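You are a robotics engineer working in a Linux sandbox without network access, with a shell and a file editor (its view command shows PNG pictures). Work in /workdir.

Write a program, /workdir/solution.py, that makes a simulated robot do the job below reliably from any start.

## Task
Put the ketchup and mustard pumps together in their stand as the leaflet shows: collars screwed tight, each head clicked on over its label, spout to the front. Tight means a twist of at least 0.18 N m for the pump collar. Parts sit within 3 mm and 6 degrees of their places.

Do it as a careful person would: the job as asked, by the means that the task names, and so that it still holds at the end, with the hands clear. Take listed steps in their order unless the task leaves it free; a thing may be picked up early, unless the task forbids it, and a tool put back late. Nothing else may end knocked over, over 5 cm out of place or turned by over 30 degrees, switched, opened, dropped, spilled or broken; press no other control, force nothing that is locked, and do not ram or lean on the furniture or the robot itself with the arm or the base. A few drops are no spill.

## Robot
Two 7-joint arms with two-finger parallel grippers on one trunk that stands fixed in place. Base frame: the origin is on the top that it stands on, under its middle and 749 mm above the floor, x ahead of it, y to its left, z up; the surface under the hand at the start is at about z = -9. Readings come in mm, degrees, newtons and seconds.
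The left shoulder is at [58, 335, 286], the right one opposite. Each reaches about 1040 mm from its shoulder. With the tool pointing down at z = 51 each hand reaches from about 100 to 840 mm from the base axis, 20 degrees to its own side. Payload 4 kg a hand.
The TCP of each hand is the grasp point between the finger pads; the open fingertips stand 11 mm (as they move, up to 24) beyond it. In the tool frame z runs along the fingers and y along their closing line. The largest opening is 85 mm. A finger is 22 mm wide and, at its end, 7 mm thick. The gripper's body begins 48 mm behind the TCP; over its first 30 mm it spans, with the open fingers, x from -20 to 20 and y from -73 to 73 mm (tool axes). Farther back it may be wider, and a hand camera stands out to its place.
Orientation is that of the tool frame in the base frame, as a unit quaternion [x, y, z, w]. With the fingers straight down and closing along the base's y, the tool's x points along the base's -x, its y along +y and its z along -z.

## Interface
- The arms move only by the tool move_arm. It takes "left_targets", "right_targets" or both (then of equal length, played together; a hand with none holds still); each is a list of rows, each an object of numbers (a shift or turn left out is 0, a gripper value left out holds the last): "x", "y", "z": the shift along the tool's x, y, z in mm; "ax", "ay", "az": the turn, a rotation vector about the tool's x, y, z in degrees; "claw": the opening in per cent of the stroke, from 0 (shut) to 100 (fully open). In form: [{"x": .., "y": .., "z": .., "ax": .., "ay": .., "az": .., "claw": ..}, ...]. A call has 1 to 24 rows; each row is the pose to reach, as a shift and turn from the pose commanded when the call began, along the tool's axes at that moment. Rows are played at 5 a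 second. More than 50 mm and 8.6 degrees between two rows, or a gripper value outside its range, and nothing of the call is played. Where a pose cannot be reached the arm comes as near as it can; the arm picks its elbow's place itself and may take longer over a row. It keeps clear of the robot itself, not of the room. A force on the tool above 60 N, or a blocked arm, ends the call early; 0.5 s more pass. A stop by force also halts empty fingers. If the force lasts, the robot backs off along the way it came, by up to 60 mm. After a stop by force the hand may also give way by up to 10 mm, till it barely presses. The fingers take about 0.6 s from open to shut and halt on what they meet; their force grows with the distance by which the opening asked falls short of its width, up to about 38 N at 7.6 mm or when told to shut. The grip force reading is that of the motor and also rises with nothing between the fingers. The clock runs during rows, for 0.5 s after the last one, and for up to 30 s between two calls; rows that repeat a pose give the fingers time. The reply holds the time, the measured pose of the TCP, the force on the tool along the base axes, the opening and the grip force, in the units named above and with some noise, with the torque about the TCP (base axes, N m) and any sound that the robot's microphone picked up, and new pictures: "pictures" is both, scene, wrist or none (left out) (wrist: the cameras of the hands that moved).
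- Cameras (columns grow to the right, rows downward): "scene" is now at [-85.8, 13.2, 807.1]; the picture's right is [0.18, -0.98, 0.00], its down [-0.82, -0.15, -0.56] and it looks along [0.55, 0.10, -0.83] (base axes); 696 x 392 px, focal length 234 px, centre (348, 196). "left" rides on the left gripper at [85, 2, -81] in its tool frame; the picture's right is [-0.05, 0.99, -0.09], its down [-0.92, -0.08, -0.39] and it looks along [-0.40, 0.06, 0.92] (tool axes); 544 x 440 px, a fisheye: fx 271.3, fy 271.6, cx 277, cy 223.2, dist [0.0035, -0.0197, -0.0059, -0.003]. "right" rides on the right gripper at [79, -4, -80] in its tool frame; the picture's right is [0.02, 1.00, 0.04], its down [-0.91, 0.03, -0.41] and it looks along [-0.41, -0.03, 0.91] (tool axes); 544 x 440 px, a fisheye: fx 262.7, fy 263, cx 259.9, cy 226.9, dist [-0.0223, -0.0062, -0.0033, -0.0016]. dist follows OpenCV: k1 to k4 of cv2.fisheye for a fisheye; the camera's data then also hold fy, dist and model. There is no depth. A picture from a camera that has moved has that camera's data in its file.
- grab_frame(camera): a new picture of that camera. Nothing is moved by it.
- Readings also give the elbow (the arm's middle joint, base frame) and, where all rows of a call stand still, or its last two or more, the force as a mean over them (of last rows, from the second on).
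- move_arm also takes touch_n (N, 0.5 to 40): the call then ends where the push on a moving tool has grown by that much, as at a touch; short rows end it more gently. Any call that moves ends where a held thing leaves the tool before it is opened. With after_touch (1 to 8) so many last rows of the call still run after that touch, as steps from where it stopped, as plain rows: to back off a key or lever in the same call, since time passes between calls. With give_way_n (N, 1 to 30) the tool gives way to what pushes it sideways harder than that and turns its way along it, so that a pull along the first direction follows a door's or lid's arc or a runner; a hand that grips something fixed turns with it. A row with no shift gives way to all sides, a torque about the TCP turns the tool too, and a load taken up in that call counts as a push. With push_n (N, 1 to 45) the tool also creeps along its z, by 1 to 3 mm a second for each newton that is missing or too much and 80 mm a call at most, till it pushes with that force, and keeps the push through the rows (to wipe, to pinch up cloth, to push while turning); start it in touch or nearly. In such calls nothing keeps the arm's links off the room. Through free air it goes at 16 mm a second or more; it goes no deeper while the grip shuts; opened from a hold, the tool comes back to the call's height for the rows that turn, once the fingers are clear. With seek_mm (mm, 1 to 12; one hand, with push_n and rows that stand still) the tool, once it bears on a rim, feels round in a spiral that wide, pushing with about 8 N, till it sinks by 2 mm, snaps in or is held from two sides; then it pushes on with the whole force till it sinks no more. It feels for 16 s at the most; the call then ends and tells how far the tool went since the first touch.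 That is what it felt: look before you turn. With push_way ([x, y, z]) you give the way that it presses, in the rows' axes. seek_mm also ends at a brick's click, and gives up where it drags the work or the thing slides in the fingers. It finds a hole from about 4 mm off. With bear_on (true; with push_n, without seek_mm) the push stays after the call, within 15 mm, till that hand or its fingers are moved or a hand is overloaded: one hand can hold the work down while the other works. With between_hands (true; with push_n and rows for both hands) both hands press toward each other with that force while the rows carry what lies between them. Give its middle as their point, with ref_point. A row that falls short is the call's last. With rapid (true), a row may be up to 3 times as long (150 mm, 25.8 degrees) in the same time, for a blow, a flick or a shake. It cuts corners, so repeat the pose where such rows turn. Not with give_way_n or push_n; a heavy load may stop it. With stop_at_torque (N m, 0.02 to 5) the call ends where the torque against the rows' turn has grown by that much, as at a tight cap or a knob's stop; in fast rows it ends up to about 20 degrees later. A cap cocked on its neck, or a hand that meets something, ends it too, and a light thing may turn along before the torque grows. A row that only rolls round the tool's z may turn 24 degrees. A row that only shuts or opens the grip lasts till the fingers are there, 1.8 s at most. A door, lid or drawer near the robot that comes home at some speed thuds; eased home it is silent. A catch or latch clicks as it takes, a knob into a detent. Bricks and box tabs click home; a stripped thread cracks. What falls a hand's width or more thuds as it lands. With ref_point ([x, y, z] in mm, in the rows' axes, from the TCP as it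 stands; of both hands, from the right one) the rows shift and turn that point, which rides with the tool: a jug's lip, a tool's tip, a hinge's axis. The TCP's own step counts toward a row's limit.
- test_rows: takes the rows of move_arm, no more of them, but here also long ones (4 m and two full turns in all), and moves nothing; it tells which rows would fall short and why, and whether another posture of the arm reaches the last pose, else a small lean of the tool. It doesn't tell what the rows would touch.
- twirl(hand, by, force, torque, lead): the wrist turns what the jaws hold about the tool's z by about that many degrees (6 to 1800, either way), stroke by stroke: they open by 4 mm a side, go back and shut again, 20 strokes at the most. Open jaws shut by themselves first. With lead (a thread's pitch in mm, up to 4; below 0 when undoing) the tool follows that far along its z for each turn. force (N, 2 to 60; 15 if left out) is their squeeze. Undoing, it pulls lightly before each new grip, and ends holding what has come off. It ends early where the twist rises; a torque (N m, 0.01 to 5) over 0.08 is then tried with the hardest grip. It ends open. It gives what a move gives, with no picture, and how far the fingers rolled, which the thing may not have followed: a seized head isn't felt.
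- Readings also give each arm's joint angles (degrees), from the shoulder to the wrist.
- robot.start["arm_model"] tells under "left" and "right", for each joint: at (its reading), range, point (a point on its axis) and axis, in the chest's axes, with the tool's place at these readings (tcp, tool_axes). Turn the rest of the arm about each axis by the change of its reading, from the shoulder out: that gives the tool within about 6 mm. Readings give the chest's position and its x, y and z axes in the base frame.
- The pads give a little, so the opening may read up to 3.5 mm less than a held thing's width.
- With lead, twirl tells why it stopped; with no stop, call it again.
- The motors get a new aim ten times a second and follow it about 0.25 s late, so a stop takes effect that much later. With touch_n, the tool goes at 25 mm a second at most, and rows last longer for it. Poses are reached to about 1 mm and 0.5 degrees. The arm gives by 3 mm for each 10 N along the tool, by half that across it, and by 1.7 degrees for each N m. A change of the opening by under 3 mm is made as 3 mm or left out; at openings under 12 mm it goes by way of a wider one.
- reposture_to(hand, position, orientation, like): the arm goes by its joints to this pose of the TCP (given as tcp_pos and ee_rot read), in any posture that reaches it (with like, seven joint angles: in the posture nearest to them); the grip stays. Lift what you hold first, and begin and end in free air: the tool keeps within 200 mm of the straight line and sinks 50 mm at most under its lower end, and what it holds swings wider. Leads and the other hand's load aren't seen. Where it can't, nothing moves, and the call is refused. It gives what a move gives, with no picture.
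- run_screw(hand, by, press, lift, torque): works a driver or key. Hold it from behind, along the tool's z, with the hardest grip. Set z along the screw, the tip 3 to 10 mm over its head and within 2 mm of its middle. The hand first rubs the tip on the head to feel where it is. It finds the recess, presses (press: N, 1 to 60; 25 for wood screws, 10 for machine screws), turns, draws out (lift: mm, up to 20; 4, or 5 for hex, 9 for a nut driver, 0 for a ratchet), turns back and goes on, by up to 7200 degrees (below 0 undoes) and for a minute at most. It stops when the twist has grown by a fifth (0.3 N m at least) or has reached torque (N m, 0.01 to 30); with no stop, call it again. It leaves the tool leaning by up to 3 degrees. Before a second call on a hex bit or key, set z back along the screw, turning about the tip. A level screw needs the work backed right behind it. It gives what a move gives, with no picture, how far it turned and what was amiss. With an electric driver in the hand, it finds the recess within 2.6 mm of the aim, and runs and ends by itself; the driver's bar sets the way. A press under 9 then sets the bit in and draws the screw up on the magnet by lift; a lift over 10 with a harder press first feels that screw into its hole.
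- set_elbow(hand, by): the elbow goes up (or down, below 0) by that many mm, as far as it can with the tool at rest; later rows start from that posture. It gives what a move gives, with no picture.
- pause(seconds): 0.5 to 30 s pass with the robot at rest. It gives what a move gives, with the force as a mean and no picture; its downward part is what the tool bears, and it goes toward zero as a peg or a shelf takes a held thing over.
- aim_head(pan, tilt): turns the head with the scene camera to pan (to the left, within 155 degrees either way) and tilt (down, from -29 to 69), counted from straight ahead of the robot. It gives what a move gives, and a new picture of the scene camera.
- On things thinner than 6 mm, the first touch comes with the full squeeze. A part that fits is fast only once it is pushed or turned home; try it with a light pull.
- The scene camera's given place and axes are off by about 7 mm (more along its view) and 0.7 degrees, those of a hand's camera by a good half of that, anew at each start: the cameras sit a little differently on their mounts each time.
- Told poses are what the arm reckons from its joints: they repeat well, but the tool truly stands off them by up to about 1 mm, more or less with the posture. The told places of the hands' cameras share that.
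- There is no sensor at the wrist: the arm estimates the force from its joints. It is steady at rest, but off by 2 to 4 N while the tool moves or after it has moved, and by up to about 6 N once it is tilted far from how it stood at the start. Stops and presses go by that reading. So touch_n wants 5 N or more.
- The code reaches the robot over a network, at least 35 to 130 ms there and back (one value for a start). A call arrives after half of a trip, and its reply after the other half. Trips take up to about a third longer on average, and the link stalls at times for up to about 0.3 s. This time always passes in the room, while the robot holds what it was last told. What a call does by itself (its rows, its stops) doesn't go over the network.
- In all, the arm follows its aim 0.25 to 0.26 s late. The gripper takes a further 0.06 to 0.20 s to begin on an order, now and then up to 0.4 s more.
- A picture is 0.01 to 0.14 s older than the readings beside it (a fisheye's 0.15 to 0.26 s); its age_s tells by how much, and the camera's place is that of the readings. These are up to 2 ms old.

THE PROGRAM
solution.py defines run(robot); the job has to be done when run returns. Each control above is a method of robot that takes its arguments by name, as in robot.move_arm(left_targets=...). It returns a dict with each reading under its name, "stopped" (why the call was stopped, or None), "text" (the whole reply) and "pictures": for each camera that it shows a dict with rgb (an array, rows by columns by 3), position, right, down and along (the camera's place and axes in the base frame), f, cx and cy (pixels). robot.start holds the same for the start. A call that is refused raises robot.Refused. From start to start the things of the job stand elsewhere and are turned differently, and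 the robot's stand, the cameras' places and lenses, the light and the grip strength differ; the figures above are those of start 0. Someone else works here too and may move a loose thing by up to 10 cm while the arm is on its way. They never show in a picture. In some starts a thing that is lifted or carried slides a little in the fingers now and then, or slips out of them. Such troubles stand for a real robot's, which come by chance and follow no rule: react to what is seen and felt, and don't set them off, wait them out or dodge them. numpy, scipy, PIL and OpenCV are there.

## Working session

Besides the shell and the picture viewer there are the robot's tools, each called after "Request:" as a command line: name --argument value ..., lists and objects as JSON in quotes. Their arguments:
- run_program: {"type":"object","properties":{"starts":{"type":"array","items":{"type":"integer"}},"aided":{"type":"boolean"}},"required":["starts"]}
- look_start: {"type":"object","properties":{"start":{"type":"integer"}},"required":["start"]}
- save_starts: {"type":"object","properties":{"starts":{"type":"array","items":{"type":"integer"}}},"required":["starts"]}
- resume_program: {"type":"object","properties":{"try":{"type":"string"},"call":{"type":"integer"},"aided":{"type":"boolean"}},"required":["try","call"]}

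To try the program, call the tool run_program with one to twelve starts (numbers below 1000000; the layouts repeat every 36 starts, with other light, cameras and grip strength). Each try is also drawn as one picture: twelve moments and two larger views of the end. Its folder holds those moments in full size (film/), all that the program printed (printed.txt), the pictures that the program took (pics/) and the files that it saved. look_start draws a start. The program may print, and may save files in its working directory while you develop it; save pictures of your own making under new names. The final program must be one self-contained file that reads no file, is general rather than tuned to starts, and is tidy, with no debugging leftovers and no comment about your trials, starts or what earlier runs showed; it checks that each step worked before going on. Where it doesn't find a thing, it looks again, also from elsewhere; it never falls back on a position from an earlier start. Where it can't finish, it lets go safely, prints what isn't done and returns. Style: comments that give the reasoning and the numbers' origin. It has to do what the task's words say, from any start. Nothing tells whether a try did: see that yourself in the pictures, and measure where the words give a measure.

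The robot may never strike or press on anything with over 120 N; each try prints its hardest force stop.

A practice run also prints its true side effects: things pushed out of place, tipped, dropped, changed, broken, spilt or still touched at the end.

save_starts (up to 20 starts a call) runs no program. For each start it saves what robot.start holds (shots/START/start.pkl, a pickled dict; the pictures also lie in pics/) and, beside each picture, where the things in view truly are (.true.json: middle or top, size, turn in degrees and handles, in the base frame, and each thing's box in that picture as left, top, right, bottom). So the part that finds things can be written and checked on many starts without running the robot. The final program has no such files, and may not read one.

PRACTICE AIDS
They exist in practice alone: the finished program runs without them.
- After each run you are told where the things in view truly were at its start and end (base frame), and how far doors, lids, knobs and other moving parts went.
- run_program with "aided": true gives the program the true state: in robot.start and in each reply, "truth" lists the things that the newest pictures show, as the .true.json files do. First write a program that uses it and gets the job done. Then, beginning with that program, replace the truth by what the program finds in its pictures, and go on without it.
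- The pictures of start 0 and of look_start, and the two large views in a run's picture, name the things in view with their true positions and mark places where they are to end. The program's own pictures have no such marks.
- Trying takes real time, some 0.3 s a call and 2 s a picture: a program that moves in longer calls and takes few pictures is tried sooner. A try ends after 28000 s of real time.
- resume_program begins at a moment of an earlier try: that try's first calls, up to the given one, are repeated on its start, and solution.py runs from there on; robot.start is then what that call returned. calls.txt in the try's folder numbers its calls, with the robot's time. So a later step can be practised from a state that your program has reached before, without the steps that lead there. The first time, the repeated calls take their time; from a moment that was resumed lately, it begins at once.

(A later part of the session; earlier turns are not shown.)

```bash
cd /workdir && wc -l src/*.py && ls tools dev runs | head -100
```

```text
  114 src/00_head.py
   41 src/05_hand.py
   92 src/10_view.py
   94 src/15_calib.py
   89 src/20_shapes.py
  155 src/25_things.py
  105 src/30_fit.py
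   77 src/35_find.py
  226 src/40_scene.py
  193 src/50_arm.py
  203 src/60_plan.py
  450 src/70_job.py
 1839 total
dev:
drop.py
exp1.py
exp2.py
log.py
survey0.py
survey1.py

runs:
002_start1
003_start1
004_start1
006_start1
007_start13
008_start13
009_start2
009_start5
009_start6
010_start36
010_start37
010_start39
010_start40
010_start43
010_start44
010_start45
010_start47
010_start48
010_start49
010_start50
010_start52
011_start72
011_start74
011_start75
011_start77
011_start79
011_start80
011_start82
011_start83
011_start87
011_start88
011_start89
011_start90
012_start1
012_start13
012_start2
012_start5
013_start5
014_start0
014_start13
014_start2
014_start3
014_start4
014_start5
014_start6
014_start7
015_start0
015_start4
015_start5
015_start7
016_start0
016_start1
016_start5
016_start7
016_start8
016_start9
017_start0
018_start5
019_start10
019_start11
019_start12
019_start14
019_start15
019_start9
020_start11
020_start16
020_start17
020_start18
020_start19
020_start36
020_start43
020_start49
021_start17
022_start17
023_start37
023_start38
023_start39
023_start40
023_start42
023_start44
024_start38
024_start39
024_start41
024_start42
024_start45
024_start46
024_start48

tools:
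brief.sh
build.sh
```

```bash
cd /workdir && cat tools/findtest.py && cat tools/build.sh
```

```text
import sys; sys.path.insert(0,'/workdir/tools')
from data import *
from multiprocessing import Pool
cv2.setNumThreads(1)
def one(d):
    t0=time.time(); v,T,tr=world(d); S=Scene(); S.find_stand(v); S.find_leaflet(crossings(v,*matched_rays(v))); S.find_parts(v); t1=time.time(); S.find_trays(v)
    e=[(min([norm(p.middle-t.middle) for t in T if t.kind is p.kind]+[999]),p.kind.name) for p in S.loose+[S.stand]]
    te=[min([norm((p.middle-t['centre'])[:2]) for t in tr if 'tray' in t['name']]) for p in S.trays]
    import copyreg
    D=dict(stand=(S.stand.pose.pos,S.stand.pose.rot,S.stand.scale),bays=[BAYS.index(S.bays[h]) for h in HEADS],loose=[(p.kind.name,p.pose.pos,p.pose.rot) for p in S.loose],trays=[(p.pose.pos,p.pose.rot) for p in S.trays],sockets=[(list(SOCKETS.values()).index(p.kind),p.pose.pos,p.pose.rot) for p in S.sockets],leaflet=S.leaflet)
    pickle.dump(D,open(d+'/scene.pkl','wb'))
    return f'{d} missing {[k.name for k in PARTS if S.missing(k)]} worst {max(e)[0]:.1f} {max(e)[1]} trays {np.round(te,1)} sockets {len(S.sockets)} leaflet {len(S.leaflet)} places {len(S.free_places())} {t1-t0:.0f}+{time.time()-t1:.0f}s'
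with Pool(2) as p:
    for o in p.imap(one,sys.argv[1:] or sorted(glob.glob('runs/011_*'))): print(o,flush=True)
#!/bin/bash
# build.sh [dev file ...]   (no args or 'final': final build without DEBUG lines)
cd /workdir; python3 - "$@" <<'P'
import glob,sys
t='\n\n'.join(open(f).read().strip('\n')+'\n' for f in sorted(glob.glob('src/*.py')))
open('sol.py','w').write(t+'\ndef note(*a): pass\ndef compare(*a): pass\n')
if sys.argv[1:]==['final']: open('solution.py','w').write(''.join(l for l in t.splitlines(True) if not l.rstrip().endswith('# DEBUG')))
elif sys.argv[1:]: open('solution.py','w').write(t+''.join('\n\n'+open(f).read() for f in sys.argv[1:]))
P
python3 -c "import sol,solution"
```

```bash
cd /workdir && tools/build.sh && (timeout 560 python3 tools/findtest.py 2>&1 | head -20)
```

```text
runs/011_start72 missing [] worst 2.3 ketchup head trays [0.6 0.2] sockets 6 leaflet 1 places 8 40+8s
multiprocessing.pool.RemoteTraceback: 
"""
Traceback (most recent call last):
  File "/workdir/tools/findtest.py", line 6, in one
    t0=time.time(); v,T,tr=world(d); S=Scene(); S.find_stand(v); S.find_leaflet(crossings(v,*matched_rays(v))); S.find_parts(v); t1=time.time(); S.find_trays(v)
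                           ~~~~~^^^
  File "/workdir/tools/data.py", line 40, in world
    v,t,sc=loadc(d,close)
           ~~~~~^^^^^^^^^
  File "/workdir/tools/data.py", line 21, in loadc
    D=pickle.load(open(d+'/survey.pkl','rb'))
                  ~~~~^^^^^^^^^^^^^^^^^^^^^^
FileNotFoundError: [Errno 2] No such file or directory: 'runs/011_start74/survey.pkl'
"""

The above exception was the direct cause of the following exception:
```

```bash
cd /workdir && cat src/00_head.py src/05_hand.py src/10_view.py src/15_calib.py
```

```text
"""Assemble the ketchup and mustard pumps in their stand.

Units are mm, degrees and newtons; places are in the base frame unless a name says otherwise.
"""
import collections
import functools
import itertools

import cv2
import numpy as np
from scipy import ndimage
from scipy.spatial.transform import Rotation

UP = np.array([0.0, 0.0, 1.0])


class Trouble(Exception):
    """A step did not work out; the message says what was seen or felt."""


# ---------------------------------------------------------------- frames

def turn(vector):
    """Rotation matrix of a rotation vector in degrees."""
    return cv2.Rodrigues(np.radians(np.asarray(vector, float)))[0]


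def turn_vector(rot):
    return Rotation.from_matrix(rot).as_rotvec(degrees=True)


def about_z(angle):
    return turn([0, 0, angle])


def about_x(angle):
    return turn([angle, 0, 0])


def about_y(angle):
    return turn([0, angle, 0])


def heading(vector):
    return np.degrees(np.arctan2(vector[1], vector[0]))


def wrap(angle, period=360):
    return (angle + period / 2) % period - period / 2


def norm(vectors):
    return np.linalg.norm(vectors, axis=-1)


def unit(vectors):
    return vectors / (norm(vectors)[..., None] + 1e-12)


class Pose:
    """A rigid frame: where its origin is and how its axes (the columns of rot) point."""

    def __init__(self, pos=(0, 0, 0), rot=None):
        self.pos = np.array(pos, float)
        self.rot = np.eye(3) if rot is None else rot

    def __matmul__(self, other):
        return Pose(self.outer(other.pos), self.rot @ other.rot)

    def inverse(self):
        rot = np.linalg.inv(self.rot)   # with the transpose, rounding errors would triple at each measurement
        return Pose(-rot @ self.pos, rot)

    def outer(self, points):
        """Points given in this frame, seen from the frame that it lies in."""
        return np.asarray(points) @ self.rot.T + self.pos

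    def inner(self, points):
        return (np.asarray(points) - self.pos) @ self.rot

    def shifted(self, shift):
        return Pose(self.pos + shift, self.rot)

    def at_height(self, z):
        return Pose([self.pos[0], self.pos[1], z], self.rot)

    def toward(self, other, share):
        """The pose that lies so much of the way to another."""
        return Pose(self.pos + share * (other.pos - self.pos), self.rot @ turn(share * turn_vector(self.rot.T @ other.rot)))

    def angle_to(self, other):
        return np.degrees(np.arccos(np.clip(((self.rot * other.rot).sum() - 1) / 2, -1, 1)))

    @property
    def yaw(self):
        return heading(self.rot[:, 0])

    @property
    def tilt(self):
        return np.degrees(np.arccos(np.clip(self.rot[2, 2], -1, 1)))

    @property
    def lean(self):
        """For a tool: how far it is from pointing straight down."""
        return 180 - self.tilt


def hand_down(yaw, lean=0.0):
    """Tool axes with the fingers down and the camera's side (tool x) toward yaw.

    A lean turns the tool about its closing line, so the pads stay upright; above 0 it takes the
    wrist toward the camera's side.
    """
    return about_z(yaw) @ about_y(lean) @ np.diag([1.0, -1.0, -1.0])
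# ---------------------------------------------------------------- the hand's shape

STROKE = 85.0
PIECES_IN_SIGHT = 9     # the fingers and the palm; the other pieces lie behind the hand's own camera


def finger_reach(opening):
    """How far the fingertips stand beyond the TCP: 11 mm open, 24 shut, swinging on 57 mm links."""
    return np.sqrt(57.15 ** 2 - (opening / 2 - 5.6) ** 2) - 32.6


def along_outline(corners, step):
    """Points at most `step` apart round a closed outline, its corners among them."""
    corners = np.asarray(corners, float)
    return np.vstack([np.linspace(a, b, int(norm(b - a) / step) + 1, endpoint=False)
                      for a, b in zip(corners, np.roll(corners, -1, 0))])


@functools.lru_cache(None)
def hand_pieces(opening):
    """The hand as convex pieces, each a cloud of surface points in the tool frame.

    The sizes are those of the robot's description, the rest as one hand's camera sees the other.
    """
    pad, tip = opening / 2, finger_reach(opening)

    def prism(outline, x_from, x_to, step):
        rim = along_outline(outline, step)
        return np.array([(x, y, z) for x in np.linspace(x_from, x_to, int((x_to - x_from) / step) + 2) for y, z in rim])

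    finger = [
        prism([(pad, tip), (pad + 7, tip), (pad + 13, tip - 5), (pad + 15, tip - 38), (pad, tip - 38)], -11, 11, 4),
        prism([(pad + 2, tip - 38), (pad + 15, tip - 35), (pad + 33, tip - 47), (pad + 33, tip - 57),
               (pad + 2, tip - 52)], -14, 14, 6),
        prism([(pad + 1, tip - 40), (pad + 14, tip - 40), (pad + 14, tip - 50), (20, -82), (6, -76)], -20, 20, 6),
        prism([(pad + 20, tip - 50), (pad + 33, tip - 50), (74, tip - 92), (58, tip - 98)], -14, 14, 6),
    ]
    body = [prism([(-22, -62), (22, -62), (44, -80), (44, -140), (-44, -140), (-44, -80)], -38, 38, 8),
            prism([(-22, -74), (22, -74), (22, -130), (-22, -130)], -60, 104, 8),     # the camera on its bracket
            prism([(-46, -130), (46, -130), (46, -190), (-46, -190)], -42, 82, 16)]    # the wrist
    return finger + [piece * [1, -1, 1] for piece in finger] + body
# ---------------------------------------------------------------- pictures

LENS_ANGLE = 1.0    # rad; the fisheye pictures are black from a little beyond this on


class View:
    """A picture of a hand's fisheye camera, with the pose and the opening of that hand."""

    def __init__(self, side, picture, tool, opening):
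        self.side, self.tool, self.opening = side, tool, opening
        self.rgb = np.ascontiguousarray(picture["rgb"], np.uint8)
        axes = np.array([picture["right"], picture["down"], picture["along"]], float).T
        self.told = Pose(picture["position"], Rotation.from_matrix(axes).as_matrix())
        self.camera, self.white = self.told, None
        self.focal = np.array([picture["f"], picture["fy"]], float)
        # The told centre counts from the picture's corner, OpenCV from the first pixel's middle.
        self.centre = np.array([picture["cx"], picture["cy"]], float) - 0.5
        self.dist = np.array(picture["dist"], float)

    def _stretch(self, angle):
        k, a2 = self.dist, angle * angle
        return 1 + a2 * (k[0] + a2 * (k[1] + a2 * (k[2] + a2 * k[3])))

    def pixels(self, points):
        """Where base-frame points show. The lens ends near 1.2 rad; the cap keeps its model sane."""
        local = self.camera.inner(points)
        radius = np.hypot(local[..., 0], local[..., 1]) + 1e-9
        angle = np.minimum(np.arctan2(radius, local[..., 2]), 1.35)
        return self.centre + self.focal * local[..., :2] * (angle * self._stretch(angle) / radius)[..., None]

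    def rays(self, pixels):
        """Unit lines of sight through pixels, in the camera's axes."""
        flat = (pixels - self.centre) / self.focal
        angle = radius = norm(flat)
        for _ in range(8):
            angle = np.minimum(radius / self._stretch(angle), 1.35)
        return np.concatenate([unit(flat) * np.sin(angle)[..., None], np.cos(angle)[..., None]], -1)

    def colours(self, pixels):
        """Colours at a two-dimensional array of pixel places; a well lit white thing gives about 1."""
        return cv2.remap(self.rgb, pixels.astype(np.float32), None, cv2.INTER_CUBIC) / self.white

    def ribs(self, pixels, stride):
        """In place of the colours: how much they waver within a stride (in pixels), both ahead and behind."""
        colours = np.array([self.colours(pixels + share * stride) for share in np.linspace(-1, 1, 15)])
        wavering = abs(np.diff(colours, axis=0))
        return np.minimum(wavering[:7].sum(0), wavering[7:].sum(0))

    def free_distance(self):
        """For each pixel, how far it is from the hand, the lens's circle and the picture's border."""
        rows, columns = np.indices(self.rgb.shape[:2])
        radius = norm((np.stack([columns, rows], -1) - self.centre) / self.focal)
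        mask = (radius < LENS_ANGLE * self._stretch(LENS_ANGLE)).astype(np.uint8)
        mask[[0, -1]] = mask[:, [0, -1]] = 0
        for piece in hand_pieces(round(self.opening))[:PIECES_IN_SIGHT]:
            cv2.fillConvexPoly(mask, cv2.convexHull(np.rint(self.pixels(self.tool.outer(piece))).astype(np.int32)), 0)
        return cv2.distanceTransform(mask, cv2.DIST_L2, 3)

    def shows(self, pixels, margin=3):
        """Whether the room shows at these pixel places."""
        columns, rows = np.moveaxis(np.clip(np.rint(pixels).astype(int), 0, np.array(self.rgb.shape[1::-1]) - 1), -1, 0)
        return self.free_distance[rows, columns] > margin


def ramp(value, none, full):
    return np.clip((value - none) / (full - none), 0, 1)


class Tone:
    """A family of colours: a hue (red over green, green over blue), its play, and a range of brightness."""

    def __init__(self, hue, play, darkest, brightest):
        self.hue, self.play, self.darkest, self.brightest = hue, play, darkest, brightest

    def __call__(self, colours):
        """How well colours belong to the family, from 0 to 1."""
        red, green, blue = np.moveaxis(colours, -1, 0)
        level = np.maximum(np.maximum(red, green), blue)
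        off = ((red - green) / (level + 0.1) - self.hue[0]) ** 2 + ((green - blue) / (level + 0.1) - self.hue[1]) ** 2
        return (np.exp(-off / (2 * self.play ** 2))
                * ramp(level, self.darkest - 0.2, self.darkest) * ramp(level, self.brightest + 0.2, self.brightest))


WHITE = Tone((0, 0), 0.1, 0.75, 9)
STEEL = Tone((0.02, 0.02), 0.1, 0.5, 9)
COILS = Tone((0.03, 0.06), 0.12, 0.5, 9)    # steel with the table showing through
DARK = Tone((0, 0), 0.12, 0, 0.5)
BLACK = Tone((0, 0), 0.2, 0, 0.18)
TEAL = Tone((-0.26, -0.07), 0.13, 0.2, 9)
YELLOW = Tone((0.15, 0.62), 0.2, 0.5, 9)
RED = Tone((0.62, 0.03), 0.2, 0.4, 9)
# ---------------------------------------------------------------- where the cameras truly sit

def ray_gaps(pos_a, ray_a, pos_b, ray_b):
    """The angle (rad) by which two lines of sight miss each other."""
    base = unit(pos_b - pos_a)
    normal_a, normal_b = np.cross(base, ray_a), np.cross(base, ray_b)
    return (normal_a * ray_b).sum(-1) / np.sqrt((normal_a ** 2 + normal_b ** 2).sum(-1))


def matched_rays(views):
    """Spots that two pictures share, as (numbers of the two views, the two rays in camera axes)."""
    sift = cv2.SIFT_create(nfeatures=1200, contrastThreshold=0.015, enable_precise_upscale=True)
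    spots = []
    for view in views:
        keys, looks = sift.detectAndCompute(cv2.cvtColor(view.rgb, cv2.COLOR_RGB2GRAY),
                                            (view.free_distance > 12).astype(np.uint8))
        if looks is None:
            keys, looks = [], np.zeros((0, 128), np.float32)
        spots.append((view.rays(np.array([key.pt for key in keys]).reshape(-1, 2)), unit(np.sqrt(looks))))
    pairs, rays = [], []
    for a, b in itertools.combinations(range(len(views)), 2):
        (rays_a, looks_a), (rays_b, looks_b) = spots[a], spots[b]
        cam_a, cam_b = views[a].told, views[b].told
        if min(len(rays_a), len(rays_b)) < 2 or not 40 < norm(cam_a.pos - cam_b.pos) < 400:
            continue
        likeness = looks_a @ looks_b.T
        best = likeness.argmax(1)
        second, first = np.partition(likeness, -2, axis=1)[:, -2:].T
        # Mutual and clearly best, and within the 1.5 degrees that the told poses may be off.
        good = (likeness.argmax(0)[best] == np.arange(len(best))) & (1 - first < 0.6 * (1 - second))
        good &= abs(ray_gaps(cam_a.pos, rays_a @ cam_a.rot.T, cam_b.pos, rays_b[best] @ cam_b.rot.T)) < 0.026
        pairs.append(np.tile([a, b], (good.sum(), 1)))
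        rays.append(np.stack([rays_a[good], rays_b[best[good]]], 1))
    return np.vstack(pairs), np.vstack(rays)


def calibrate(views, pairs, rays):
    """Each hand's camera correction (a Pose in the told camera's frame) that makes the views agree.

    The told places are off by some 4 mm and 0.4 degrees, far more than the parts' play. Each view
    may also stray a little by itself, as the arm stands up to 1 mm off what it reckons.
    """
    sides = sorted({view.side for view in views})
    hand_of = np.array([sides.index(view.side) for view in views])
    told_pos, told_rot = np.array([v.told.pos for v in views]), np.array([v.told.rot for v in views])
    spread = np.array([[4, 4, 6, .4, .4, .4]] * len(sides) + [[.25, .25, .25, .03, .03, .03]] * len(views))

    def gaps(offsets):
        """offsets: shift and turn of the first and of the second camera of every pair."""
        ends = []
        for end, offset in enumerate(offsets):
            pos = told_pos + np.einsum("nij,nj->ni", told_rot, offset[:, :3])
            rot = told_rot @ Rotation.from_rotvec(offset[:, 3:], degrees=True).as_matrix()
            ends += [pos[pairs[:, end]], np.einsum("nij,nj->ni", rot[pairs[:, end]], rays[:, end])]
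        return ray_gaps(*ends)

    state, each = np.zeros_like(spread), np.arange(len(pairs))
    for noise in (8e-3, 4e-3, 2e-3, 1e-3, 1e-3, 1e-3, 1e-3, 1e-3):   # rad; 1e-3 is a quarter pixel
        offset = state[hand_of] + state[len(sides):]
        gap = gaps([offset, offset])
        slopes = np.zeros((len(pairs),) + state.shape)
        for end, axis in itertools.product(range(2), range(6)):
            nudged = [offset + 0.01 * np.eye(6)[axis] * (k == end) for k in range(2)]
            slope = (gaps(nudged) - gap) / 0.01
            slopes[each, hand_of[pairs[:, end]], axis] += slope
            slopes[each, len(sides) + pairs[:, end], axis] += slope
        slopes = slopes.reshape(len(pairs), -1)
        weighted = slopes.T / (noise ** 2 + gap ** 2) / 2
        prior = spread.ravel() ** -2
        state -= np.linalg.solve(weighted @ slopes + np.diag(prior),
                                 weighted @ gap + prior * state.ravel()).reshape(state.shape)
    return {side: Pose(offset[:3], turn(offset[3:])) for side, offset in zip(sides, state)}


def crossings(views, pairs, rays):
    """The points where matched lines of sight meet, to a pixel and at an angle of 6 degrees or more."""
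    eye_a, eye_b = np.array([view.camera.pos for view in views])[pairs.T]
    ray_a, ray_b = np.einsum("nkij,nkj->kni", np.array([view.camera.rot for view in views])[pairs], rays)
    normal = np.cross(ray_a, ray_b)
    distance = (np.cross(eye_b - eye_a, ray_b) * normal).sum(1) / (normal ** 2).sum(1)
    good = (abs(ray_gaps(eye_a, ray_a, eye_b, ray_b)) < 0.003) & (norm(normal) > 0.1) & (distance > 0)
    return (eye_a + distance[:, None] * ray_a)[good]


def white_of(views):
    """What a camera makes of white: the cast of its brighter greys, at the level that 5 % of all pixels pass."""
    colours = np.vstack([view.rgb[view.free_distance > 3][::7] for view in views]).astype(float) + 0.5
    cast = np.ones(3)
    for _ in range(4):
        low, high = (colours / cast).min(1), (colours / cast).max(1)
        grey = (low > 0.78 * high) & (colours.max(1) < 245)
        grey &= low >= np.median(low[grey])
        cast = np.median(colours[grey] / colours[grey].mean(1, keepdims=True), 0)
    return (cast * np.percentile((colours / cast).min(1), 95)).astype(np.float32)
```

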